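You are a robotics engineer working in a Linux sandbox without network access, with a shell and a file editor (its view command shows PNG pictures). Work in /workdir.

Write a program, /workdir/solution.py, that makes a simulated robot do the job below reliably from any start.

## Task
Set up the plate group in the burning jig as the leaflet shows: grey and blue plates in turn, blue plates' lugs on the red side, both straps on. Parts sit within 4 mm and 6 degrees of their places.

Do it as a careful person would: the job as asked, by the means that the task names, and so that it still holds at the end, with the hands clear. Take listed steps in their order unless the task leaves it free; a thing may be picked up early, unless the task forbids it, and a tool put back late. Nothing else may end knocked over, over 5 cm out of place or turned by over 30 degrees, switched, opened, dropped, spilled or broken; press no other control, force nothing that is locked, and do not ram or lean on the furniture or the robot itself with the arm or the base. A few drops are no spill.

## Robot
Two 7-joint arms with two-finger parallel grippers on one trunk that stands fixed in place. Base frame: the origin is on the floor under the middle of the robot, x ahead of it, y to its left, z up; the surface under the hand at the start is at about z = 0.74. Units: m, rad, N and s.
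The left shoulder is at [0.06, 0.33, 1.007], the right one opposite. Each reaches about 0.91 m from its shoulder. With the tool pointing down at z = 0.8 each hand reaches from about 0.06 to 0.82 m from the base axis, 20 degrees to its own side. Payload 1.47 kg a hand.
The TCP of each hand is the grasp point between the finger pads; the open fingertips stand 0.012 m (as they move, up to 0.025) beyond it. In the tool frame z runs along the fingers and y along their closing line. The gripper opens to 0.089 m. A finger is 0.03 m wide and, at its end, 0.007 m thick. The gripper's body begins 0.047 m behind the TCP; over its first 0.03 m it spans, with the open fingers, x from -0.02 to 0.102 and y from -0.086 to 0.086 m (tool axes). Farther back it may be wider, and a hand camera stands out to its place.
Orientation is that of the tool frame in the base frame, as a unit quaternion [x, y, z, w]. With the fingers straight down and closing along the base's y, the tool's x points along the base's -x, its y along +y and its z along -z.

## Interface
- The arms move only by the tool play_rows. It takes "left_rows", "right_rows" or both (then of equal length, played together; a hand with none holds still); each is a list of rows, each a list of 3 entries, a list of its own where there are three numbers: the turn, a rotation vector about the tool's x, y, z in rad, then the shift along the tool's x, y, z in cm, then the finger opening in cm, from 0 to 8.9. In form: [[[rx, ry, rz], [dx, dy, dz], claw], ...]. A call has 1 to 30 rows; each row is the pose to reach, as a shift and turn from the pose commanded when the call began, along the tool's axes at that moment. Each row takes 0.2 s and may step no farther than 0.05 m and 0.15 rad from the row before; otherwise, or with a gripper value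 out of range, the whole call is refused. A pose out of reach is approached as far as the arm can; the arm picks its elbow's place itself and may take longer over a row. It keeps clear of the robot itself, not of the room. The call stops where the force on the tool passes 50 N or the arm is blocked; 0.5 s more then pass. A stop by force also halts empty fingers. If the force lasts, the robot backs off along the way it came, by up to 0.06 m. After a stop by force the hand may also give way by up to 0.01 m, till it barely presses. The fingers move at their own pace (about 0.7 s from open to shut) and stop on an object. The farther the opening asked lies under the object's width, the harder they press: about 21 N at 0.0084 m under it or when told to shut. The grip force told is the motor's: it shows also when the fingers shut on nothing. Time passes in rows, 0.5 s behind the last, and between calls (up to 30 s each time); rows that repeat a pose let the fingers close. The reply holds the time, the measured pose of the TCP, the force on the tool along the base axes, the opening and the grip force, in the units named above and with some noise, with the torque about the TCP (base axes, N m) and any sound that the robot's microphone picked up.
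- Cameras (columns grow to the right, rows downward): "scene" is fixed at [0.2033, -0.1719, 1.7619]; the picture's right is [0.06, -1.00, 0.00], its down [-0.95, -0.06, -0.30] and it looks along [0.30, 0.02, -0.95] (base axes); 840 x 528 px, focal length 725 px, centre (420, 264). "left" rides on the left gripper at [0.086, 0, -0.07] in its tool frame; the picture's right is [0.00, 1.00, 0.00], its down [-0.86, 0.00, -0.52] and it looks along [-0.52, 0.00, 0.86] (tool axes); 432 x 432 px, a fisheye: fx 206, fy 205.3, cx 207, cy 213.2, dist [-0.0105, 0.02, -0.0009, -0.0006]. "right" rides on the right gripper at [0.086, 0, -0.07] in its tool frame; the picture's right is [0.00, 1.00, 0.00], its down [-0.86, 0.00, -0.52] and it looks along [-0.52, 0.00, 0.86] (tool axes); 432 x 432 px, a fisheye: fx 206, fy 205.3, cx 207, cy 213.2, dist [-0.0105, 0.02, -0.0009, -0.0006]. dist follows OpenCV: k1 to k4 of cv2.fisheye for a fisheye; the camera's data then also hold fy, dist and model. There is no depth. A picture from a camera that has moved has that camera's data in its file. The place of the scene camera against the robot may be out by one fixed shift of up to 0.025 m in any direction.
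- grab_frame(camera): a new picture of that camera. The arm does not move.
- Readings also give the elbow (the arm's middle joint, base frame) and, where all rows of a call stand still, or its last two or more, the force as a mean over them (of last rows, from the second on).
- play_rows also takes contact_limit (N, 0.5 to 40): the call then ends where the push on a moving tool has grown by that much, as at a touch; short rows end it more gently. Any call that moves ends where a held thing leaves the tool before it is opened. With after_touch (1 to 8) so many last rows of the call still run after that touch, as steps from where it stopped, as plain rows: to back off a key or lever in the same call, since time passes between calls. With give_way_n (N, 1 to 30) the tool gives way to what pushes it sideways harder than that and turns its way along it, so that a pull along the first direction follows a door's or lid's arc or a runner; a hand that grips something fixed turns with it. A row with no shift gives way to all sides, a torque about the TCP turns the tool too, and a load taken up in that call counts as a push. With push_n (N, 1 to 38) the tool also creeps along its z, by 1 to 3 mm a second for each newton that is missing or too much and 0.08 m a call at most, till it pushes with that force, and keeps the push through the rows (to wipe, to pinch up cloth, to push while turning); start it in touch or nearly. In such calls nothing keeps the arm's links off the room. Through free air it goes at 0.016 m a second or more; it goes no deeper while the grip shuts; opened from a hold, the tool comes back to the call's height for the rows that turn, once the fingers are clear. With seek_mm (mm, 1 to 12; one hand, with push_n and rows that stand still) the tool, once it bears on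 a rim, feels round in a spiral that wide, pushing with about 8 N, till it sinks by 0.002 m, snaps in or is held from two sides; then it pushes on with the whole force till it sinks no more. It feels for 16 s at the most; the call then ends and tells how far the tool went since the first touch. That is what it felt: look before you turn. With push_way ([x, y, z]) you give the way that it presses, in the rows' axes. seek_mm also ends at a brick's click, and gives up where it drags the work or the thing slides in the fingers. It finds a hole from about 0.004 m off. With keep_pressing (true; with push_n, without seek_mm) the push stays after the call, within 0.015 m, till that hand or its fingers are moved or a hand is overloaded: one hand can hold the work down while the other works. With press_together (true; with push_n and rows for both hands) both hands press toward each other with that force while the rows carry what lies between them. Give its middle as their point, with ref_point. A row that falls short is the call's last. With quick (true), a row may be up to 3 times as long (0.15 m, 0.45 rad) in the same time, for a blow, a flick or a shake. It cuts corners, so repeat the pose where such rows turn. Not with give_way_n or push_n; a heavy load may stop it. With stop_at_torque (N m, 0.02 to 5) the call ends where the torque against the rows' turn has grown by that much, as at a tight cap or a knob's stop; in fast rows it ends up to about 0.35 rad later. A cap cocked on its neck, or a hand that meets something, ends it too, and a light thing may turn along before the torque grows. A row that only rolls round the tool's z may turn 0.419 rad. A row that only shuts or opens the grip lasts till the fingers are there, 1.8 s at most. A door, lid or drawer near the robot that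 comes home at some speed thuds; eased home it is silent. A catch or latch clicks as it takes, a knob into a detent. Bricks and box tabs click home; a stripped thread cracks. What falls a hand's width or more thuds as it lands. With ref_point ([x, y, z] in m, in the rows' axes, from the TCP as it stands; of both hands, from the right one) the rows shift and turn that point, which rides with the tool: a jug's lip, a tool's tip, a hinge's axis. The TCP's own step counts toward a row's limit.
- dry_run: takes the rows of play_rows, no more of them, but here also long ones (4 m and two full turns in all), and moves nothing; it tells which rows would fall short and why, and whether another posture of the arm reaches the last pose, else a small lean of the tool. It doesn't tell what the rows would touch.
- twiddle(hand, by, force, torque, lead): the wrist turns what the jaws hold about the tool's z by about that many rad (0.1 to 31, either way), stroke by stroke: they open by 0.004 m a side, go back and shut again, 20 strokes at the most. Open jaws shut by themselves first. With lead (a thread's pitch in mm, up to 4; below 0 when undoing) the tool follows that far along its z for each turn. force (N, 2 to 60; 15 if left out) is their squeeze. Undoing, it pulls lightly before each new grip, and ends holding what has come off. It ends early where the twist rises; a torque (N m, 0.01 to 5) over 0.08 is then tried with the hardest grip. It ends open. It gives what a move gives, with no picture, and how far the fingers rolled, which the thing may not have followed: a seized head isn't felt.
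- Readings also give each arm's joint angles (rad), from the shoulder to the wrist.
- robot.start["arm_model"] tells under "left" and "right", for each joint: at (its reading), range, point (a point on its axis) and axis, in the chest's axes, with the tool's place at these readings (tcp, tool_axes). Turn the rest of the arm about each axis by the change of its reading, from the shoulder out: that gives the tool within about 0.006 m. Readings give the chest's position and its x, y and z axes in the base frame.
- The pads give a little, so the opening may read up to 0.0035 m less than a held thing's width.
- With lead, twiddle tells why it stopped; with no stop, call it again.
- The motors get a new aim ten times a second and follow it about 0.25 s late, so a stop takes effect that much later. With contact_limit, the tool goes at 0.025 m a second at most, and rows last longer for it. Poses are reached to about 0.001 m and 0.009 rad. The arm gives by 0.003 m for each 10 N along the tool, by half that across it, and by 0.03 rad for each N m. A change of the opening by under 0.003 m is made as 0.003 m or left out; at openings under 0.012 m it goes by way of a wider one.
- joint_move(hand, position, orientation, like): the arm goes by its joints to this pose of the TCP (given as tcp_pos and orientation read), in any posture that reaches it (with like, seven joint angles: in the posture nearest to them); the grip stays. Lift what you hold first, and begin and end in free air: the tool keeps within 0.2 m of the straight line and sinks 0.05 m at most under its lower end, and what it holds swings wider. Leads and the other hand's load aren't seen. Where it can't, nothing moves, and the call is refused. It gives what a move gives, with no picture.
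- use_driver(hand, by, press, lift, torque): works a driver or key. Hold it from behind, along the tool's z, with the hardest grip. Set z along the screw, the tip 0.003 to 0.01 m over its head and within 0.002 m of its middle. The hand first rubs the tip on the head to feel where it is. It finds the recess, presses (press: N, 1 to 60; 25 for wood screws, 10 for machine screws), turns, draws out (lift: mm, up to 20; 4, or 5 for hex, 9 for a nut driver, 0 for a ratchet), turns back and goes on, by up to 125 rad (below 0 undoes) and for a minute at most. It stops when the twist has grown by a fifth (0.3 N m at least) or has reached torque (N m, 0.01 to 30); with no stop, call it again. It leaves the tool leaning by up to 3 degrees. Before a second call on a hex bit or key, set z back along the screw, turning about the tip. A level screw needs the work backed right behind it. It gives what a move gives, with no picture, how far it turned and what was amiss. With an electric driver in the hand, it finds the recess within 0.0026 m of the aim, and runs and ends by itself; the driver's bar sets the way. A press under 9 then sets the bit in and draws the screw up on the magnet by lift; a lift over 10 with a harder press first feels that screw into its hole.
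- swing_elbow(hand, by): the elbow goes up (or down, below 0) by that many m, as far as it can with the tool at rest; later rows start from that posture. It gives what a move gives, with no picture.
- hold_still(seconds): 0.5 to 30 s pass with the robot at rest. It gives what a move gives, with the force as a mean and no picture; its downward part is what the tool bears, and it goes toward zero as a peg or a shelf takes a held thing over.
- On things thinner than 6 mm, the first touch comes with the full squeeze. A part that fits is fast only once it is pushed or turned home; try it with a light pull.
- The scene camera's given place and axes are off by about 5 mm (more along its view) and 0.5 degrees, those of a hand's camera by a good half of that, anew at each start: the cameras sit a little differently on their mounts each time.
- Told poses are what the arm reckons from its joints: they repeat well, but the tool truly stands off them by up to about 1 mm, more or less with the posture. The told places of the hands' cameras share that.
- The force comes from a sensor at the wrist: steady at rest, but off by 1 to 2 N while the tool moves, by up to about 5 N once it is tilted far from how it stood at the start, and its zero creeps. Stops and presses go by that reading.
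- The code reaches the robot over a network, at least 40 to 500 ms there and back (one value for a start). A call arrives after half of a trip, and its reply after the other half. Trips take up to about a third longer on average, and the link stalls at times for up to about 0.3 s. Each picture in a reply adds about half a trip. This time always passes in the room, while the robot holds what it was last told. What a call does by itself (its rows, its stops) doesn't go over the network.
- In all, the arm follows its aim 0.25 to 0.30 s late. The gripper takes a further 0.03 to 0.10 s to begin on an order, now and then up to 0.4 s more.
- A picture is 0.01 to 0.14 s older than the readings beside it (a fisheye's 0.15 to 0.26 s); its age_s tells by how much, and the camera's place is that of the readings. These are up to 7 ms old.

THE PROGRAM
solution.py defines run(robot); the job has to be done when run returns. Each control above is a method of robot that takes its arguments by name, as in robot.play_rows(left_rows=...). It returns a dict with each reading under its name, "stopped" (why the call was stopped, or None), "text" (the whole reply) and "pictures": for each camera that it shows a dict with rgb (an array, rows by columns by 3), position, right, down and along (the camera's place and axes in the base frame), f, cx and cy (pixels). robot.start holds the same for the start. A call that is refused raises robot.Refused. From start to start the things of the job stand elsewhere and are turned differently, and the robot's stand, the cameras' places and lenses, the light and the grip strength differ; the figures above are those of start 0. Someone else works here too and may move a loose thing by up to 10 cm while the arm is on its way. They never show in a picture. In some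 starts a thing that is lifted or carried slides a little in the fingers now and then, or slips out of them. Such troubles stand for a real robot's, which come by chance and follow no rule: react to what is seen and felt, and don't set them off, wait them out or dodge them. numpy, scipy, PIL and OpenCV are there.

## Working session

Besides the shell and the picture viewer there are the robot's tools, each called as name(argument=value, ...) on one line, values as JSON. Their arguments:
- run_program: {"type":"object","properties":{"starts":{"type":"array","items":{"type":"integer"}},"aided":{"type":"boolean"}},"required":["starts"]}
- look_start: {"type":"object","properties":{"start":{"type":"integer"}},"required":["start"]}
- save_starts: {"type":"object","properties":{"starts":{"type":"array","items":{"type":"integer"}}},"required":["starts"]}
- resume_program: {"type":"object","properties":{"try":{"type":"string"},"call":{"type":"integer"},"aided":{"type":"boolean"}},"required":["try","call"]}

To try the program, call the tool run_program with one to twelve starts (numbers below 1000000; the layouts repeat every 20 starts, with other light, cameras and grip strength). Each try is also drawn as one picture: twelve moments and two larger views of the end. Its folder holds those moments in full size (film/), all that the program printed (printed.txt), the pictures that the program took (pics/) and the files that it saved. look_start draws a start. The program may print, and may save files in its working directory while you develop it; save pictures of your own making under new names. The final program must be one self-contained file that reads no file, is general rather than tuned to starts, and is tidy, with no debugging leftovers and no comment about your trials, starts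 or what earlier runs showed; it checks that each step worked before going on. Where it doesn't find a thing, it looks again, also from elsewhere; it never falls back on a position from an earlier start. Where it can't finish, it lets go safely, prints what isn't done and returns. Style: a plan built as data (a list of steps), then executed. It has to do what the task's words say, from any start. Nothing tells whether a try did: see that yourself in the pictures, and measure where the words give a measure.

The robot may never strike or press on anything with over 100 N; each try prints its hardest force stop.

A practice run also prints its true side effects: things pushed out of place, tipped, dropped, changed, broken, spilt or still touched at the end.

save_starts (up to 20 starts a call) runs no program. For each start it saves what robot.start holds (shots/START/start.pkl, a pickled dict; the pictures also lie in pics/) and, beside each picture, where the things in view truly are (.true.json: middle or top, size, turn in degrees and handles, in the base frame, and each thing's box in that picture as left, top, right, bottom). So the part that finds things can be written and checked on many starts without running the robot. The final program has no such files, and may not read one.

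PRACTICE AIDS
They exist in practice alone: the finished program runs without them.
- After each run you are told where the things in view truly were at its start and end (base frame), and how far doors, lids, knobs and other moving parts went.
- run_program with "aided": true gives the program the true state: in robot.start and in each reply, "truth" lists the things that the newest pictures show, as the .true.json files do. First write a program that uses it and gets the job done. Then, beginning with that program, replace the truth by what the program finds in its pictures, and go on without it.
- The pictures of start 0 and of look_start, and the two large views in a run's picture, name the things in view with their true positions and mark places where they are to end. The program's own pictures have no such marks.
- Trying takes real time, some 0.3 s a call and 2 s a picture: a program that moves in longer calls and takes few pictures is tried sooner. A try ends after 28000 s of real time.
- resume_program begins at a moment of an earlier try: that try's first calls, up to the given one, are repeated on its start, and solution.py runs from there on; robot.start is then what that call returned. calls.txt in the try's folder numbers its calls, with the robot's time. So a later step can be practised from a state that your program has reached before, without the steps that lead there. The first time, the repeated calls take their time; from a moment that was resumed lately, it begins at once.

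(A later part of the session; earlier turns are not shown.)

run_program(starts=[0,3,7,10], aided=true)

```text
start 0: the program ran to its end; ended at 229 s after 139 calls; force stops 0; side effects: none; picture: runs/015_start0/film.png
truly, at the start (base frame, m): pasted negative plate middle [0.503, 0.115, 0.816], turned 0.0 degrees; pasted negative plate middle [0.503, 0.083, 0.816], turned 0.0 degrees; pasted negative plate middle [0.503, 0.043, 0.816], turned 0.0 degrees; pasted negative plate middle [0.503, 0.007, 0.816], turned 0.0 degrees; pasted negative plate middle [0.503, -0.025, 0.816], turned 0.0 degrees; black-tipped post strap middle [0.715, 0.068, 0.759], turned -30.0 degrees; enveloped positive plate middle [0.503, -0.298, 0.816], turned 0.0 degrees; enveloped positive plate middle [0.503, -0.33, 0.816], turned 0.0 degrees; enveloped positive plate middle [0.503, -0.37, 0.816], turned 0.0 degrees; enveloped positive plate middle [0.503, -0.406, 0.816], turned 0.0 degrees; red-tipped post strap middle [0.666, -0.55, 0.759], turned 125.0 degrees; leaflet middle [0.762, -0.234, 0.873], turned -91.0 degrees
truly, at the end (base frame, m): pasted negative plate middle [0.503, 0.115, 0.816], turned 0.0 degrees; pasted negative plate middle [0.503, 0.083, 0.816], turned 0.0 degrees; pasted negative plate middle [0.503, 0.043, 0.816], turned 0.0 degrees; pasted negative plate middle [0.503, 0.007, 0.816], turned 0.0 degrees; pasted negative plate middle [0.372, -0.162, 0.748], turned 53.0 degrees; black-tipped post strap middle [0.715, 0.068, 0.759], turned -30.0 degrees; enveloped positive plate middle [0.503, -0.298, 0.816], turned 0.0 degrees; enveloped positive plate middle [0.503, -0.33, 0.816], turned 0.0 degrees; enveloped positive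 plate middle [0.503, -0.37, 0.816], turned 0.0 degrees; enveloped positive plate middle [0.503, -0.406, 0.816], turned 0.0 degrees; red-tipped post strap middle [0.666, -0.55, 0.759], turned 125.0 degrees; burnt insert middle [0.5, 0.5, 0.76], turned -90.0 degrees; insert middle [0.494, 0.655, 0.78], turned -90.0 degrees; insert middle [0.556, 0.655, 0.78], turned 90.0 degrees

start 3: the program ran to its end; ended at 263 s after 149 calls; force stops 0; side effects: burn negative4 is still touched; picture: runs/015_start3/film.png
truly, at the start (base frame, m): pasted negative plate middle [0.503, 0.115, 0.816], turned 0.0 degrees; pasted negative plate middle [0.503, 0.083, 0.816], turned 0.0 degrees; pasted negative plate middle [0.503, 0.043, 0.816], turned 0.0 degrees; pasted negative plate middle [0.503, 0.007, 0.816], turned 0.0 degrees; pasted negative plate middle [0.503, -0.025, 0.816], turned 0.0 degrees; black-tipped post strap middle [0.542, 0.227, 0.759], turned 109.0 degrees; enveloped positive plate middle [0.503, -0.298, 0.816], turned 0.0 degrees; enveloped positive plate middle [0.503, -0.33, 0.816], turned 0.0 degrees; enveloped positive plate middle [0.503, -0.37, 0.816], turned 0.0 degrees; enveloped positive plate middle [0.503, -0.406, 0.816], turned 0.0 degrees; red-tipped post strap middle [0.652, -0.428, 0.759], turned -157.0 degrees
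truly, at the end (base frame, m): pasted negative plate middle [0.503, 0.115, 0.816], turned 0.0 degrees; pasted negative plate middle [0.503, 0.083, 0.816], turned 0.0 degrees; pasted negative plate middle [0.503, 0.043, 0.816], turned 0.0 degrees; pasted negative plate middle [0.503, 0.007, 0.816], turned 0.0 degrees; pasted negative plate middle [0.215, -0.18, 0.742], turned 144.0 degrees; black-tipped post strap middle [0.542, 0.227, 0.759], turned 109.0 degrees; enveloped positive plate middle [0.503, -0.298, 0.816], turned 0.0 degrees; enveloped positive plate middle [0.503, -0.33, 0.816], turned 0.0 degrees; enveloped positive plate middle [0.503, -0.37, 0.816], turned 0.0 degrees; enveloped positive plate middle [0.503, -0.406, 0.816], turned 0.0 degrees; red-tipped post strap middle [0.652, -0.428, 0.759], turned -157.0 degrees; burnt insert middle [0.5, 0.5, 0.76], turned -90.0 degrees; insert middle [0.494, 0.655, 0.78], turned -90.0 degrees; insert middle [0.556, 0.655, 0.78], turned 90.0 degrees; insert middle [0.494, 0.73, 0.78], turned -90.0 degrees
solution.py:1326: UserWarning: Gimbal lock detected. Setting third angle to zero since it is not possible to uniquely determine all angles.
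  fit_to_set_in = self.take(part) and self.arm is self.right

start 7: the program ran to its end; ended at 324 s after 184 calls; force stops 0; side effects: none; picture: runs/015_start7/film.png
truly, at the start (base frame, m): pasted negative plate middle [0.503, 0.115, 0.816], turned 0.0 degrees; pasted negative plate middle [0.503, 0.083, 0.816], turned 0.0 degrees; pasted negative plate middle [0.503, 0.043, 0.816], turned 0.0 degrees; pasted negative plate middle [0.503, 0.007, 0.816], turned 0.0 degrees; pasted negative plate middle [0.503, -0.025, 0.816], turned 0.0 degrees; black-tipped post strap middle [0.324, 0.09, 0.759], turned -115.0 degrees; enveloped positive plate middle [0.503, -0.298, 0.816], turned 0.0 degrees; enveloped positive plate middle [0.503, -0.33, 0.816], turned 0.0 degrees; enveloped positive plate middle [0.503, -0.37, 0.816], turned 0.0 degrees; enveloped positive plate middle [0.503, -0.406, 0.816], turned 0.0 degrees; red-tipped post strap middle [0.521, -0.473, 0.759], turned 165.0 degrees
truly, at the end (base frame, m): pasted negative plate middle [0.503, 0.115, 0.816], turned 0.0 degrees; pasted negative plate middle [0.503, 0.083, 0.816], turned 0.0 degrees; pasted negative plate middle [0.503, 0.043, 0.816], turned 0.0 degrees; pasted negative plate middle [0.503, 0.007, 0.816], turned 0.0 degrees; pasted negative plate middle [0.529, -0.124, 0.818], turned 0.0 degrees; black-tipped post strap middle [0.324, 0.09, 0.759], turned -115.0 degrees; enveloped positive plate middle [0.527, -0.134, 0.818], turned 180.0 degrees; enveloped positive plate middle [0.503, -0.33, 0.816], turned 0.0 degrees; enveloped positive plate middle [0.503, -0.37, 0.816], turned 0.0 degrees; enveloped positive plate middle [0.503, -0.406, 0.816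], turned 0.0 degrees; red-tipped post strap middle [0.521, -0.473, 0.759], turned 165.0 degrees; burnt insert middle [0.5, 0.5, 0.76], turned -90.0 degrees; insert middle [0.494, 0.655, 0.78], turned -90.0 degrees; insert middle [0.556, 0.655, 0.78], turned 90.0 degrees; insert middle [0.494, 0.73, 0.78], turned -90.0 degrees
solution.py:1326: UserWarning: Gimbal lock detected. Setting third angle to zero since it is not possible to uniquely determine all angles.
  fit_to_set_in = self.take(part) and self.arm is self.right

start 10: the program ran to its end; ended at 364 s after 200 calls; force stops 0; side effects: none; picture: runs/015_start10/film.png
truly, at the start (base frame, m): pasted negative plate middle [0.603, -0.035, 0.816], turned 0.0 degrees; pasted negative plate middle [0.603, -0.067, 0.816], turned 0.0 degrees; pasted negative plate middle [0.603, -0.107, 0.816], turned 0.0 degrees; pasted negative plate middle [0.603, -0.143, 0.816], turned 0.0 degrees; pasted negative plate middle [0.603, -0.175, 0.816], turned 0.0 degrees; black-tipped post strap middle [0.566, 0.071, 0.759], turned 150.0 degrees; enveloped positive plate middle [0.603, -0.448, 0.816], turned 0.0 degrees; enveloped positive plate middle [0.603, -0.48, 0.816], turned 0.0 degrees; enveloped positive plate middle [0.603, -0.52, 0.816], turned 0.0 degrees; enveloped positive plate middle [0.603, -0.556, 0.816], turned 0.0 degrees; red-tipped post strap middle [0.467, -0.602, 0.759], turned 102.0 degrees
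truly, at the end (base frame, m): pasted negative plate middle [0.603, -0.035, 0.816], turned 0.0 degrees; pasted negative plate middle [0.603, -0.067, 0.816], turned 0.0 degrees; pasted negative plate middle [0.603, -0.107, 0.816], turned 0.0 degrees; pasted negative plate middle [0.603, -0.143, 0.816], turned 0.0 degrees; pasted negative plate middle [0.629, -0.274, 0.818], turned 0.0 degrees; black-tipped post strap middle [0.566, 0.071, 0.759], turned 150.0 degrees; enveloped positive plate middle [0.629, -0.283, 0.818], turned -180.0 degrees; enveloped positive plate middle [0.603, -0.48, 0.816], turned 0.0 degrees; enveloped positive plate middle [0.603, -0.52, 0.816], turned 0.0 degrees; enveloped positive plate middle [0.603, -0.556, 0.816], turned 0.0 degrees; red-tipped post strap middle [0.467, -0.602, 0.759], turned 102.0 degrees; insert middle [0.594, 0.505, 0.78], turned -90.0 degrees; insert middle [0.594, 0.58, 0.78], turned -90.0 degrees; insert middle [0.594, 0.655, 0.78], turned -90.0 degrees
solution.py:1326: UserWarning: Gimbal lock detected. Setting third angle to zero since it is not possible to uniquely determine all angles.
  fit_to_set_in = self.take(part) and self.arm is self.right
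```

```bash
cd /workdir; for k in 0 3 7 10; do echo == $k; cut -c1-140 runs/015_start$k/log.txt | sed -n '/DROP/,$p' | sed 's/ plate//; s/   */ /g' | head -30;  tail -1 runs/015_start$k/log.txt; done
```

```text
== 0
[130|69|v19] DROP grey [316.9, -139.8, 795.3, 0.3, 0.3, 0.3]
[130|69|v19] Trying again: induced drop.
[143|80|v22] seek grey [317.7, -120.1, 744.1, 86.3, -0.9, 52.5] [0.83 0.99] TRUE [ 0.5 -0.6 -0.5] y53 t85
[159|91|v25] examine grey [317.4, -119.7, 742.6, 85.0, -0.7, 52.4] [0.85 1. ] 3 TRUE [ 1. -0.9 -0.6] y53 t85
[159|91|v25] Trying again: neither hand can get at the grey.
[174|102|v28] seek grey [317.2, -119.6, 744.0, 85.8, -0.4, 52.1] [0.85 1. ] TRUE [ 1.3 -0.7 -1. ] y53 t85
[188|112|v31] examine grey [317.3, -119.8, 743.0, 85.2, -0.7, 52.4] [0.83 1. ] 3 TRUE [ 1. -0.8 -0.7] y53 t85
[188|112|v31] Trying again: neither hand can get at the grey.
[204|123|v34] seek grey [317.3, -119.5, 743.1, 85.1, -0.2, 52.2] [0.88 1. ] TRUE [ 1.2 -0.9 -0.8] y53 t85
[218|133|v37] examine grey [317.0, -119.7, 742.7, 85.0, -0.7, 52.4] [0.86 1. ] 3 TRUE [ 1.4 -1. -0.6] y53 t85
[218|133|v37] Trying again: neither hand can get at the grey.
[223|135|v37] Stopped: the grey could not be put in its place. Not done: put a grey plate in slot 1; put a blue plate in slot 2; take 
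[229|139|v37] elbow [(0.168, 52)] real 359 cpu 58
[229|139|v37] elbow [(0.168, 52)] real 359 cpu 58
== 3
[113|58|v16] DROP grey [348.5, -29.0, 794.7, -1.7, -0.1, -0.2]
[113|58|v16] Trying again: induced drop.
[127|69|v19] seek grey [393.8, -23.0, 790.9, 172.0, -89.7, -174.4] [0.78 0.89] TRUE [-0.8 0.2 -0.6] y106 t90
[141|78|v22] examine grey [393.3, -22.6, 790.7, -138.0, -89.9, 135.9] [0.79 0.95] 3 TRUE [-0.3 0.1 -0.6] y106 t90
[146|81|v23] fit grey [392.5, -23.0, 791.0, -120.4, -89.5, 118.3] [0.85 0.84] 1 TRUE [ 0.5 0.5 -0.7] y106 t90
[146|81|v23] take right 0.005 hold [50.4, 0.0, 55.8, 0.0, 90.0, -180.0] lean 0
[151|83|v23] gap 0.0048 [-0.2 0.4 0.2]
[182|99|v26] examine grey [262.5, -147.9, 744.8, 91.2, -1.2, 90.4] [0.79 1. ] 3 TRUE [ 0.5 0.4 -1.4] y91 t90
[187|102|v27] fit grey [260.7, -148.0, 744.6, 90.9, -1.1, 90.3] [0.84 0.99] 1 TRUE [ 2.3 0.6 -1.5] y91 t90
[187|102|v27] take right 0.022 hold [35.0, 23.3, 125.8, 0.0, -80.0, 90.0] lean 9
[192|104|v27] table at 0.5 [-0.1 -0.1 0.4]
[195|106|v27] gap 0.0221 [-1.1 -0.1 2.7]
[196|108|v27] eased 0.0221 [-0.9 -0.7 3.1]
[198|109|v27] STOP stopped in row 5 (right hand): the held thing left the tool; the commanded pose is now the measured one
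[198|109|v27] Trying again: the grey slipped out of the fingers.
[213|120|v30] seek grey [263.1, -148.1, 743.7, 90.4, -0.4, 91.3] [0.83 1. ] TRUE [ 0.9 -0.4 -1.3] y92 t90
[227|129|v33] examine grey [263.5, -148.0, 743.1, 90.3, -0.6, 91.2] [0.77 1. ] 3 TRUE [ 0.5 -0.4 -0.8] y92 t90
[233|132|v34] fit grey [262.0, -148.2, 743.0, 90.3, -0.8, 91.2] [0.9 0.99] 1 TRUE [ 2. -0.2 -0.6] y92 t90
[233|132|v34] take right 0.022 hold [35.0, 23.3, 125.8, 0.0, -80.0, 90.0] lean 10
[238|134|v34] table at 0.6 [-0.2 0.3 0.5]
[241|136|v34] gap 0.0221 [0.2 0.4 0.1]
[242|138|v34] eased 0.0221 [-0.3 0.1 0.3]
[248|139|v34] swung 0.0221 [1.1 0.8 1.1] TRUE [-15. 0.2 -6. ] y94 t26
[251|142|v35] fit grey [250.1, -146.0, 758.7, 7.6, -1.4, 91.0] [0.41 0.82] 1 TRUE [ 0.9 1.5 -10.1] y93 t12
[251|142|v35] fit grey [248.6, -145.1, 757.7, 8.8, -2.3, 93.3] [0.43 0.84] 1 TRUE [ 0.9 1.2 -8.9] y93 t12
[251|142|v35] Trying again: the grey cannot be made out in the fingers.
[256|145|v35] STOP stopped in row 12 (right hand): the arm was blocked (forearm on something outside); the commanded pose is now the meas
[256|145|v35] Letting go where the hand is: the right hand was stopped on its way.
[260|147|v35] STOP stopped in row 3 (right hand): the arm was blocked; the commanded pose is now the measured one
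[260|147|v35] Stopped: the right hand was stopped on its way. Not done: put a grey in slot 1; put a blue plate in slot 2; take the han
[263|149|v35] elbow [(0.202, 146)] real 379 cpu 53
== 7
[130|69|v19] DROP grey [348.5, -31.2, 795.5, -2.3, -0.2, -0.3]
[130|69|v19] Trying again: induced drop.
[143|80|v22] seek grey [498.7, 110.4, 746.3, -0.7, 1.6, -0.1] [0.72 0.97] TRUE [2.3 3.8 1.7] y0 t2
[157|89|v25] examine grey [518.4, 100.5, 874.2, -178.5, -1.7, -173.7] [0.46 0.67] 3 TRUE [-13.5 -15.5 9.7] y0 t2
[174|100|v28] seek grey [447.6, -23.6, 838.4, -173.7, 71.6, -172.8] [0.63 0.99] TRUE [-13.2 -0.1 12. ] y-2 t23
[189|110|v31] examine grey [473.1, -28.5, 766.1, -4.4, 21.8, -1.9] [0.82 0.98] 3 TRUE [ 0.6 1.1 -0. ] y-2 t23
[194|113|v32] fit grey [474.0, -27.8, 766.2, -4.4, 21.4, -2.0] [0.81 0.97] 1 TRUE [ 0. 0.5 -0.3] y-2 t23
[194|113|v32] take right 0.022 hold [35.0, 0.0, 139.7, 180.0, 0.0, -90.0] lean 22
[198|115|v32] gap 0.0219 [-0.9 0.5 0. ]
[209|122|v33] fit grey [528.5, -140.8, 840.8, 0.2, -0.5, 0.2] [0.83 0.95] 1 TRUE [0.1 0.1 0.2] y0 t0
[209|122|v33] in hand [1.4, 0.2, -0.6, 0.4, -0.6, 0.5]
[218|125|v33] short 0.6 [-1.8 0.3 2.3] jig moved [-0.03 0.02]
[221|128|v34] fit grey [527.7, -125.1, 750.7, 0.1, 0.0, -0.3] [0.71 0.92] 1 TRUE [ 1.2 1.2 -0.7] y0 t0
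[221|128|v34] STEP put a blue in slot 2
[228|131|v35] fit blue [502.3, -296.2, 747.4, 2.6, 0.1, -0.5] [0.62 0.99] 1 TRUE [0.6 1.3 0.7] y0 t2
[228|131|v35] take right 0.022 hold [35.0, 0.0, 140.7, 180.0, 0.0, 90.0] lean 3
[232|133|v35] gap 0.0219 [-0.3 -0.5 0.2]
[239|136|v35] DROP blue [313.0, -213.7, 796.8, 0.9, 1.4, -62.9]
[239|136|v35] Trying again: induced drop.
[243|141|v36] seek blue [399.1, -310.4, 744.1, -90.0, -4.4, 34.3] [0.56 0.33] TRUE [ 18.1 -22.8 2.9] y-145 t90
[258|151|v39] examine blue [339.3, -220.5, 745.4, -89.1, 4.4, -145.2] [0.77 1. ] 3 TRUE [ 0.9 -0.6 0.5] y-145 t90
[269|155|v40] fit blue [340.0, -220.2, 745.3, -89.3, 4.5, -145.3] [0.88 1. ] 1 TRUE [ 0.3 -0.8 0.8] y-145 t90
[269|155|v40] take right 0.022 hold [35.0, -21.9, 129.8, 0.0, 90.0, 90.0] lean 5
[274|157|v40] table at 0.3 [ 0.3 -0.4 -0.3]
[277|159|v40] gap 0.0219 [-0.1 -1.3 0.2]
[282|161|v41] fit blue [342.0, -219.6, 834.7, -86.7, 5.2, -145.6] [0.86 0.99] 1 TRUE [-1. -1.1 2.4] y-145 t90
[282|161|v41] in hand [-1.1, 7.1, 0.9, 2.5, 0.4, 0.6]
[292|166|v41] eased 0.0219 [-0.8 -0.2 -2.1]
[298|167|v41] swung 0.0219 [ 0.4 -0.3 -1. ] TRUE [-0.1 19.3 -5. ] y179 t24
[300|170|v42] fit blue [316.6, -98.1, 751.5, -7.7, -0.7, 179.7] [0.57 0.99] 1 TRUE [-0.4 12.2 3.1] y179 t24
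[324|184|v44] elbow [(0.16, 4)] real 451 cpu 61
== 10
[134|68|v19] DROP grey [478.8, -178.9, 793.5, -2.2, -0.1, -0.2]
[134|68|v19] Trying again: induced drop.
[148|79|v22] seek grey [602.2, -194.0, 748.7, 11.8, -1.0, -179.4] [0.7 0.92] TRUE [0.8 6.1 0.7] y0 t3
[163|88|v25] examine grey [606.1, -194.1, 748.4, -11.6, -0.7, 0.4] [0.62 0.97] 3 TRUE [-1.2 6.4 1. ] y0 t3
[177|97|v28] seek grey [604.1, -178.7, 747.5, 3.6, -0.0, 179.8] [0.7 0.99] TRUE [-0.2 0.4 0.6] y0 t3
[191|106|v31] examine grey [604.3, -178.9, 747.8, -3.8, -0.4, -0.0] [0.78 0.98] 3 TRUE [0.2 0.4 0.4] y0 t3
[196|109|v32] fit grey [604.8, -179.2, 747.8, -3.9, -0.6, -0.3] [0.8 0.99] 1 TRUE [-0.1 0.6 0.3] y0 t3
[196|109|v32] take right 0.022 hold [35.0, 0.0, 139.7, 180.0, 0.0, -90.0] lean 4
[201|111|v32] gap 0.0221 [-0.1 0.1 0.6]
[212|118|v33] fit grey [628.7, -290.4, 840.5, 0.2, -0.4, -0.4] [0.8 0.95] 1 TRUE [-0.2 -0.4 0.5] y0 t0
[212|118|v33] in hand [1.2, 0.3, -0.3, 0.2, -0.5, -0.2]
[222|121|v33] short -0.0 [ 0. -0.2 3. ] jig moved [ 0.37 -0.15]
[225|124|v34] fit grey [627.8, -273.9, 749.7, 0.3, -0.0, 0.1] [0.75 0.92] 1 TRUE [1.2 0.3 0.3] y0 t0
[225|124|v34] STEP put a blue in slot 2
[232|127|v35] fit blue [602.8, -445.8, 748.4, 2.1, -0.1, -0.1] [0.63 0.98] 1 TRUE [ 0.4 0.2 -0.3] y0 t2
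[232|127|v35] take right 0.022 hold [35.0, 0.0, 139.7, 180.0, 0.0, 90.0] lean 2
[237|129|v35] gap 0.0221 [0.2 0. 0.1]
[246|132|v35] DROP blue [424.2, -313.3, 796.2, -0.0, 0.5, -125.6]
[246|132|v35] Trying again: induced drop.
[262|143|v38] seek blue [356.8, -377.4, 744.2, 91.5, -0.1, -4.1] [0.81 0.99] TRUE [ 1.1 -0.8 -0.4] y-4 t90
[278|153|v41] examine blue [356.9, -377.2, 741.5, 89.4, -0.3, -3.9] [0.8 1. ] 3 TRUE [ 0.7 -1. -0.2] y-4 t90
[287|156|v42] fit blue [355.6, -377.5, 741.1, 89.3, -0.1, -3.5] [0.87 1. ] 1 TRUE [ 1.6 -0.6 0.1] y-4 t90
[287|156|v42] take right 0.022 hold [35.0, 21.9, 129.8, 0.0, 90.0, -90.0] lean 1
[293|158|v42] table at 0.4 [ 0.6 -0.3 0.9]
[295|160|v42] gap 0.0221 [0.5 0.5 0.7]
[297|162|v42] eased 0.0221 [0.2 0.5 0.5]
[302|163|v42] swung 0.0221 [-1. -0.7 6.9] TRUE [1.4 1.5 0. ] y-3 t6
[305|166|v43] fit blue [357.2, -370.3, 752.2, 5.2, -0.4, -3.1] [0.78 0.99] 1 TRUE [ 0.6 0.5 -0.9] y-3 t6
[305|166|v43] in hand [0.8, 6.7, -3.6, 5.0, -0.3, 0.4]
[317|172|v44] fit blue [621.8, -299.8, 833.9, 1.0, -2.0, 179.3] [0.82 0.99] 1 TRUE [-0.2 -0.3 1.1] y180 t2
[364|200|v50] elbow [(0.124, 51)] real 491 cpu 68
```

```bash
cd /workdir && ls -la . src dev runs && wc -l src/* && cat src/10_geometry.py src/20_shapes.py
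```

```text
.:
total 108
drwxr-xr-x  8 agent agent  4096 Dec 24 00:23 .
drwxr-xr-x 22 root  root   4096 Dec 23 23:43 ..
drwxr-xr-x  2 agent agent  4096 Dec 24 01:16 dev
drwxr-xr-x  2 agent agent  4096 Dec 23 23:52 pics
drwxr-xr-x 51 agent agent  4096 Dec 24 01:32 runs
drwxr-xr-x 22 agent agent  4096 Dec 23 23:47 shots
-rw-r--r--  1 agent agent 74582 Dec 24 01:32 solution.py
drwxr-xr-x  2 agent agent  4096 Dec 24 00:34 src
drwxr-xr-x  3 agent agent  4096 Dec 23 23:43 start0

dev:
total 136
drwxr-xr-x 2 agent agent  4096 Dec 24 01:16 .
drwxr-xr-x 8 agent agent  4096 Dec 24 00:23 ..
-rw-r--r-- 1 agent agent   656 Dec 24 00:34 build.py
-rw-r--r-- 1 agent agent  2338 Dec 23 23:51 cam.py
-rw-r--r-- 1 agent agent  3474 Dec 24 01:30 dbg.py
-rw-r--r-- 1 agent agent   521 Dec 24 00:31 ed.py
-rw-r--r-- 1 agent agent   798 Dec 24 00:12 ev.py
-rw-r--r-- 1 agent agent  4416 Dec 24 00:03 exp1.py
-rw-r--r-- 1 agent agent  1770 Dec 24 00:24 exp2.py
-rw-r--r-- 1 agent agent   816 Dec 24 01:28 exp3.py
-rw-r--r-- 1 agent agent  3421 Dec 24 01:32 harness.py
-rw-r--r-- 1 agent agent  2176 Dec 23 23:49 lib0.py
-rw-r--r-- 1 agent agent  2386 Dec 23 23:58 lib1.py
-rw-r--r-- 1 agent agent 71266 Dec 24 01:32 sol.py
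-rw-r--r-- 1 agent agent  2645 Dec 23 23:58 vis0.py

runs:
total 204
drwxr-xr-x 51 agent agent 4096 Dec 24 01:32 .
drwxr-xr-x  8 agent agent 4096 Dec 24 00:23 ..
drwxr-xr-x  3 agent agent 4096 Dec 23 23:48 002_start1
drwxr-xr-x  4 agent agent 4096 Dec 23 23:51 003_start0
drwxr-xr-x  4 agent agent 4096 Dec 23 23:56 004_start0
drwxr-xr-x  4 agent agent 4096 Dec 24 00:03 005_start0
drwxr-xr-x  4 agent agent 4096 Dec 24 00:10 006_start1
drwxr-xr-x  4 agent agent 4096 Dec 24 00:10 006_start10
drwxr-xr-x  4 agent agent 4096 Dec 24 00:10 006_start12
drwxr-xr-x  4 agent agent 4096 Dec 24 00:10 006_start15
drwxr-xr-x  4 agent agent 4096 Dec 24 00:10 006_start2
drwxr-xr-x  4 agent agent 4096 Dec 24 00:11 006_start3
drwxr-xr-x  4 agent agent 4096 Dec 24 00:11 006_start4
drwxr-xr-x  4 agent agent 4096 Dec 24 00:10 006_start5
drwxr-xr-x  4 agent agent 4096 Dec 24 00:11 006_start6
drwxr-xr-x  4 agent agent 4096 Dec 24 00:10 006_start7
drwxr-xr-x  4 agent agent 4096 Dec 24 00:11 006_start8
drwxr-xr-x  4 agent agent 4096 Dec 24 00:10 006_start9
drwxr-xr-x  4 agent agent 4096 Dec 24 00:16 007_start2
drwxr-xr-x  4 agent agent 4096 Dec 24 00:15 007_start4
drwxr-xr-x  4 agent agent 4096 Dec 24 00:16 007_start5
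drwxr-xr-x  4 agent agent 4096 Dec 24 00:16 007_start7
drwxr-xr-x  4 agent agent 4096 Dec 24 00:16 007_start8
drwxr-xr-x  4 agent agent 4096 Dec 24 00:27 008_start0
drwxr-xr-x  4 agent agent 4096 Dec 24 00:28 008_start10
drwxr-xr-x  4 agent agent 4096 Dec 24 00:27 008_start11
drwxr-xr-x  4 agent agent 4096 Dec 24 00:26 008_start13
drwxr-xr-x  4 agent agent 4096 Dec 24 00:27 008_start14
drwxr-xr-x  4 agent agent 4096 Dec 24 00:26 008_start15
drwxr-xr-x  4 agent agent 4096 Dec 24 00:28 008_start16
drwxr-xr-x  4 agent agent 4096 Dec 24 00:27 008_start19
drwxr-xr-x  4 agent agent 4096 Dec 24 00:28 008_start2
drwxr-xr-x  4 agent agent 4096 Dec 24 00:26 008_start3
drwxr-xr-x  4 agent agent 4096 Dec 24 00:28 008_start5
drwxr-xr-x  4 agent agent 4096 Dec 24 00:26 008_start7
drwxr-xr-x  4 agent agent 4096 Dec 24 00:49 009_start0
drwxr-xr-x  4 agent agent 4096 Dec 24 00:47 009_start3
drwxr-xr-x  4 agent agent 4096 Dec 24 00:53 009_start7
drwxr-xr-x  4 agent agent 4096 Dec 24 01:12 010_start0
drwxr-xr-x  4 agent agent 4096 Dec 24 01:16 010_start10
drwxr-xr-x  4 agent agent 4096 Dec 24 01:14 010_start3
drwxr-xr-x  4 agent agent 4096 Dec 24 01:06 010_start7
drwxr-xr-x  4 agent agent 4096 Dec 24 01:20 011_start7
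drwxr-xr-x  4 agent agent 4096 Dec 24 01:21 012_start14
drwxr-xr-x  4 agent agent 4096 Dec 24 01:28 013_start0
drwxr-xr-x  4 agent agent 4096 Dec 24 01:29 014_start15
drwxr-xr-x  4 agent agent 4096 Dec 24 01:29 014_start18
drwxr-xr-x  4 agent agent 4096 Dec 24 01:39 015_start0
drwxr-xr-x  4 agent agent 4096 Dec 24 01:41 015_start10
drwxr-xr-x  4 agent agent 4096 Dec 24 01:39 015_start3
drwxr-xr-x  4 agent agent 4096 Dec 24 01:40 015_start7

src:
total 88
drwxr-xr-x 2 agent agent  4096 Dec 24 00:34 .
drwxr-xr-x 8 agent agent  4096 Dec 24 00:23 ..
-rw-r--r-- 1 agent agent  5166 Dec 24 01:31 10_geometry.py
-rw-r--r-- 1 agent agent  8183 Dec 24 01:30 20_shapes.py
-rw-r--r-- 1 agent agent 14713 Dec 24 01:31 30_vision.py
-rw-r--r-- 1 agent agent  9124 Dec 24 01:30 40_arm.py
-rw-r--r-- 1 agent agent  7135 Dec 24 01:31 50_parts.py
-rw-r--r-- 1 agent agent 26774 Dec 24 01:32 60_job.py
  157 src/10_geometry.py
  160 src/20_shapes.py
  282 src/30_vision.py
  183 src/40_arm.py
  157 src/50_parts.py
  484 src/60_job.py
 1423 total
"""Set up a battery plate group in the burning jig.

Every thing on the bench is a model made of boxes. The hand cameras find the models' poses by
colour and edges, and the same boxes serve to plan grips and paths. Each part goes through one
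loop: look for it, take it, measure it in the hand, set it in, look again.
"""
import itertools
from collections import defaultdict
from contextlib import suppress
from dataclasses import dataclass
from functools import lru_cache

import cv2
import numpy as np
from numpy.linalg import inv, norm
from scipy.spatial.transform import Rotation

MM = 1e-3
DEG = np.pi / 180
TABLE = 0.74
BENCH = np.array([[0.22, -0.72], [0.85, 0.45]])  # the stretch of table that is searched
X, Y, Z = np.eye(3)


class Trouble(Exception):
    """An action did not have the result that it was meant to have."""


# ---------------------------------------------------------------- poses and boxes

def twist(vectors):
    """The 4 x 4 poses for vectors of shift (3) and rotation (3)."""
    vectors = np.asarray(vectors, float)
    flat = vectors.reshape(-1, 6)
    poses = np.tile(np.eye(4), (len(flat), 1, 1))
    poses[:, :3, 3] = flat[:, :3]
    poses[:, :3, :3] = Rotation.from_rotvec(flat[:, 3:]).as_matrix()
    return poses.reshape(vectors.shape[:-1] + (4, 4))


def untwist(pose):
    return np.r_[pose[:3, 3], Rotation.from_matrix(pose[:3, :3]).as_rotvec()]


def shift(x=0.0, y=0.0, z=0.0):
    pose = np.eye(4)
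    pose[:3, 3] = x, y, z
    return pose


def turn(axis, angle):
    return twist(np.r_[0, 0, 0, np.multiply(axis, angle)])


def about(pivot, motion):
    """The motion, taken along and about the axes of the pivot's pose."""
    return pivot @ motion @ inv(pivot)


def placed(pose, x=None, y=None, z=None):
    """The pose with the given coordinates of its position replaced."""
    result = pose.copy()
    result[:3, 3] = [old if new is None else new for old, new in zip(pose[:3, 3], (x, y, z))]
    return result


def apply(pose, points):
    return np.asarray(points) @ pose[:3, :3].T + pose[:3, 3]


def unit(vectors):
    return vectors / np.maximum(norm(vectors, axis=-1, keepdims=True), 1e-12)


def wrap(angle):
    return (angle + np.pi) % (2 * np.pi) - np.pi


def heading(vector):
    return np.arctan2(vector[..., 1], vector[..., 0])


def tilt(poses):
    """The angle between the z axis and the vertical."""
    return np.arccos(np.clip(poses[..., 2, 2], -1, 1))


def lean_of(tools):
    """The angle between the fingers and straight down."""
    return np.pi - tilt(tools)


def spread(x=0, y=0, z=0, rx=0, ry=0, rz=0):
    """How far a pose may be out, given in mm and degrees along the thing's own axes."""
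    return np.r_[np.multiply([x, y, z], MM), np.multiply([rx, ry, rz], DEG)]


def ray_entry(eye, ways, boxes):
    """For each ray and box, the multiple of the ray's way at which it enters; inf for a miss."""
    near, far = -np.inf, np.inf
    for axis in range(3):
        scale = 1 / np.where(np.abs(ways[:, axis]) < 1e-9, 1e-9, ways[:, axis])[:, None]
        low, high = (scale * (boxes[:, side, axis] - eye[axis]) for side in (0, 1))
        near = np.maximum(near, np.minimum(low, high))
        far = np.minimum(far, np.maximum(low, high))
    return np.where((near < far) & (near > 0), near, np.inf)


def box_gaps(poses, moving, fixed):
    """For each pose of the moving boxes, a lower bound of their distance from the fixed ones."""
    rotations = poses[:, :3, :3]
    own = rotations.transpose(0, 2, 1)
    crossed = np.cross(own[:, :, None], np.eye(3)).reshape(-1, 9, 3)
    crossed[norm(crossed, axis=2) < 1e-3] = X
    axes = np.concatenate([np.broadcast_to(np.eye(3), own.shape), own, unit(crossed)], 1)
    axes = axes.transpose(0, 2, 1)
    middles = (moving.mean(1) @ own + poses[:, None, :3, 3]) @ axes
    apart = np.abs(middles[:, :, None] - (fixed.mean(1) @ axes)[:, None])
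    apart -= (np.ptp(moving, axis=1) / 2 @ np.abs(own @ axes))[:, :, None]
    apart -= (np.ptp(fixed, axis=1) / 2 @ np.abs(axes))[:, None]
    return apart.max(3).min((1, 2))


def corners(boxes):
    picks = np.array(list(itertools.product((0, 1), repeat=3)))
    return boxes[:, picks, np.arange(3)].reshape(-1, 3)


def lowest(poses, boxes):
    """The height of the boxes' lowest corner over the table."""
    return (poses[..., 2, :3] @ corners(boxes).T).min(-1) + poses[..., 2, 3] - TABLE


def clearance(poses, boxes, bodies):
    """For each pose of the boxes, their distance from the nearest of the bodies, up to 5 cm."""
    gaps = np.full(len(poses), 0.05)
    for body in bodies:
        local = inv(body.pose) @ poses
        near = box_gaps(local, hull(boxes), hull(body.shape.boxes)) < gaps
        if near.any():
            gaps[near] = np.minimum(gaps[near], box_gaps(local[near], boxes, body.shape.boxes))
    return gaps


def hull(boxes):
    return np.array([[boxes[:, 0].min(0), boxes[:, 1].max(0)]])


def boxes_mm(rows):
    """Boxes as (low corner, high corner) from rows of x0, x1, y0, y1, z0, z1 in mm."""
    return np.sort(np.array(rows, float).reshape(-1, 3, 2), 2).transpose(0, 2, 1) * MM


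def grown(boxes, by):
    return boxes + np.array([[-by], [by]])


# ---------------------------------------------------------------- the things

# What a surface may look like beside the table: ranges of ln(R/G), ln(B/G) and ln(brightness),
# each less the table's own value.
LOOKS = {
    "paste": ((-0.26, -0.04), (-0.10, 0.28), (-2.4, 0.70)),
    "blue": ((-0.35, 0.02), (0.24, 1.50), (-1.8, 0.80)),
    "brown": ((-0.10, 0.40), (-0.50, 0.20), (-2.5, 0.40)),
    "lead": ((-0.35, -0.06), (0.10, 0.45), (-1.8, 0.70)),
    "black": ((-0.35, 0.00), (-0.04, 0.45), (-4.0, -0.20)),
    "red": ((0.45, 4.00), (-0.40, 0.90), (-2.4, 0.60)),
    "brass": ((-0.10, 0.30), (-2.00, -0.08), (-3.0, 0.80)),
    "cream": ((-0.26, -0.04), (-0.10, 0.28), (-0.85, 0.90)),
}
MATERIALS = list(LOOKS) + ["any"]
ANY = MATERIALS.index("any")


class Shape:
    """Boxes (material, x0, x1, y0, y1, z0, z1 in mm) with samples on their faces and edges.

    Boxes of "any" material only hide things and stand in the way. The first box is the broad
    one: samples round it count against a pose if they show its own colour. The telling boxes
    set the thing apart from its likes and weigh more; the rounded ones have no edges.
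    """

    def __init__(self, parts, step, telling=(), rounded=()):
        self.materials = np.array([MATERIALS.index(part[0]) for part in parts])
        self.boxes = boxes_mm([part[1:] for part in parts])
        self.middle = self.boxes[0].mean(0)
        spots = [(*spot, False) for spot in self._border_samples(self.boxes[0], self.materials[0], step)]
        edges = []
        for part, box, material in zip(parts, self.boxes, self.materials):
            if material != ANY:
                spots += [(*spot, part in telling) for spot in self._face_samples(box, material, step * (1 if part in telling else 3))]
            if material != ANY and part not in rounded:
                edges += [(*edge, part in telling) for edge in self._edge_samples(box, material, step)]
        self.spots, self.spot_normals, self.spot_materials, areas, self.telling_spots = map(np.array, zip(*spots))
        self.edges, self.edge_ways, *self.edge_normals, telling_edges = map(np.array, zip(*edges))
        weights = areas * np.where(self.telling_spots, 4, 1)
        self.spot_weights, self.edge_weights = weights / weights[weights > 0].sum(), np.where(telling_edges, 3, 1)

    def _material_at(self, point):
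        inside = ((point > self.boxes[:, 0]) & (point < self.boxes[:, 1])).all(1)
        return self.materials[inside.argmax()] if inside.any() else None

    @staticmethod
    def _along(box, axis, step):
        length = box[1, axis] - box[0, axis]
        count = max(1, round(length / step))
        return [np.eye(3)[axis] * length * ((i + 0.5) / count - 0.5) for i in range(count)]

    def _face_samples(self, box, material, step):
        size = box[1] - box[0]
        for axis, sign in itertools.product(range(3), (-1, 1)):
            normal = sign * np.eye(3)[axis]
            grid = [a + b for a in self._along(box, axis - 1, step) for b in self._along(box, axis - 2, step)]
            for offset in grid:
                point = box.mean(0) + normal * size / 2 + offset
                if self._material_at(point + 0.1 * MM * normal) is None:
                    yield point, normal, material, size[axis - 1] * size[axis - 2] / len(grid)

    def _border_samples(self, box, material, step):
        size = box[1] - box[0]
        thin = size.argmin()
        rim = [(box.mean(0) + sign * np.eye(3)[out] * size / 2 + offset, sign * np.eye(3)[out])
               for out, along in ((thin - 1, thin - 2), (thin - 2, thin - 1))
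               for sign in (-1, 1) for offset in self._along(box, along, 4 * step)]
        weight = size[thin - 1] * size[thin - 2] / len(rim)
        for (point, out), normal in itertools.product(rim, (np.eye(3)[thin], -np.eye(3)[thin])):
            yield point + out * (size[thin] + step) / 2, normal, material, -weight
            yield point - out * step / 2 + normal * size / 2, normal, material, weight

    def _edge_samples(self, box, material, step):
        for axis, sign_a, sign_b in itertools.product(range(3), (-1, 1), (-1, 1)):
            a, b = sign_a * np.eye(3)[axis - 1], sign_b * np.eye(3)[axis - 2]
            if box[1, axis] - box[0, axis] < 6 * MM:
                continue
            for offset in self._along(box, axis, step):
                point = box.mean(0) + (a + b) * (box[1] - box[0]) / 2 + offset
                *sides, across = (self._material_at(point + 0.1 * MM * way) for way in (a - b, b - a, a + b))
                flush = across is None and material in sides
                if None in sides and not flush and ANY not in (*sides, across):
                    yield point, np.eye(3)[axis], a, b


@dataclass(eq=False)
class Body:
    name: str
    shape: Shape
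    pose: np.ndarray = None

    @property
    def middle(self):
        return apply(self.pose, self.shape.middle)


def mirrored(material, x0, x1, y0, y1, z0, z1, x_signs=(-1, 1), y_signs=(1,)):
    return [(material, a * x0, a * x1, b * y0, b * y1, z0, z1) for a in x_signs for b in y_signs]


def plate_shape(face):
    """Origin in the middle of the lower edge, x toward the lug, z up."""
    lug = [("lead", 24, 46, -2.5, 2.5, 111.5, 128), ("lead", 30, 40, -1.5, 1.5, 128, 136)]
    return Shape(face + lug, 7 * MM, telling=lug)


def row_of(count, pitch):
    return (np.arange(count) - (count - 1) / 2) * pitch


def rack_parts(count):
    """Origin on the table under the middle, x along the slots."""
    end = row_of(count, 36)[-1] + 20
    parts = [("cream", -61.5, 61.5, -end, end, 0, 8)]
    for y in row_of(count, 36):
        parts += [("cream", -56.5, 56.5, y + side * 4, y + side * 8, 8, 31.5) for side in (-1, 1)]
        parts += mirrored("cream", 52, 56.5, y - 4, y + 4, 8, 31.5)
    return parts


def strap_shape(slots, tip):
    """Origin under the middle of the bar, x along the bar, z along the post."""
    end = 9 * slots + 1.5
    post = [("lead", -7, 7, -7, 7, 9, 33), (tip, -7, 7, -7, 7, 33, 38)]
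    holes = [("brown", x - 3.5, x + 3.5, -7, 7, -0.01, 9.01) for x in row_of(slots, 18)]
    return Shape([("lead", -end, end, -12.5, 12.5, 0, 9), *post, *holes], 4 * MM, telling=post[1:], rounded=post)


# The jig's origin is on the table under its middle; x runs from the red wall to the black one.
JIG = Shape([("lead", -88, 88, -75, 75, 0, 10),
             ("red", -62, -53.7, -50, 50, 10, 81.5), ("black", 53.7, 62, -50, 50, 10, 81.5),
             *mirrored("brass", 39, 51, 39.7, 49.5, 10, 79.6, y_signs=(-1, 1)),
             *mirrored("any", 39, 51, -39.5, 39.5, 10, 79.6), *mirrored("any", 51.2, 53.7, -50, 50, 10, 79.6)], 8 * MM)
GREY_PLATE = plate_shape([("paste", -49.8, 49.8, -2.5, 2.5, 0, 111.5)])
BLUE_PLATE = plate_shape([("blue", -49.7, 49.7, -2.5, 2.5, 0, 107), ("brown", -48, 48, -2, 2, 107, 111.5)])
BLACK_STRAP = strap_shape(5, "black")
RED_STRAP = strap_shape(4, "red")
# The leaflet is a sloping board; its origin is the middle of the lower edge, and x runs up the slope.
LEAFLET = Shape([("cream", 0, 327, -210, 210, -2, 2),
                 *[("any", 0.73 * depth, 327 - 1.37 * depth, -205, 205, -depth, -3) for depth in (30, 70, 110)]], 20 * MM)
LEAFLET_SLOPE = 54 * DEG
OFF_TABLE = Shape([("black", -900, -345, -900, 900, -30, -20), ("any", -900, -345, -900, 900, -20, -1)], 200 * MM)  # round the jig


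def fingertip(opening):
    """How far the fingertips stand beyond the TCP."""
    return np.interp(opening, [0, 0.025, 0.05, 0.07, 0.089], [0.0245, 0.025, 0.023, 0.019, 0.012])


def hand_boxes(opening):
    """The hand in its tool frame: two pads, the rest of the fingers, body, wrist and camera."""
    half, tip = opening / 2 / MM, fingertip(opening) / MM
    fingers = [(-15, 15, half, half + 7, tip - 45, tip), (-10, 10, half, half + 13, tip - 45, tip - 7),
               (-18, 18, half, 54 + 0.72 * half, -50, tip - 36)]
    rows = [(x0, x1, side * y0, side * y1, z0, z1) for x0, x1, y0, y1, z0, z1 in fingers for side in (-1, 1)]
    return boxes_mm(rows + [(-36, 36, -55, 55, -150, -47), (-62, -35, -30, 30, -125, -68),
                            (-48, 48, -48, 48, -300, -150), (30, 115, -25, 25, -110, -50)])
```

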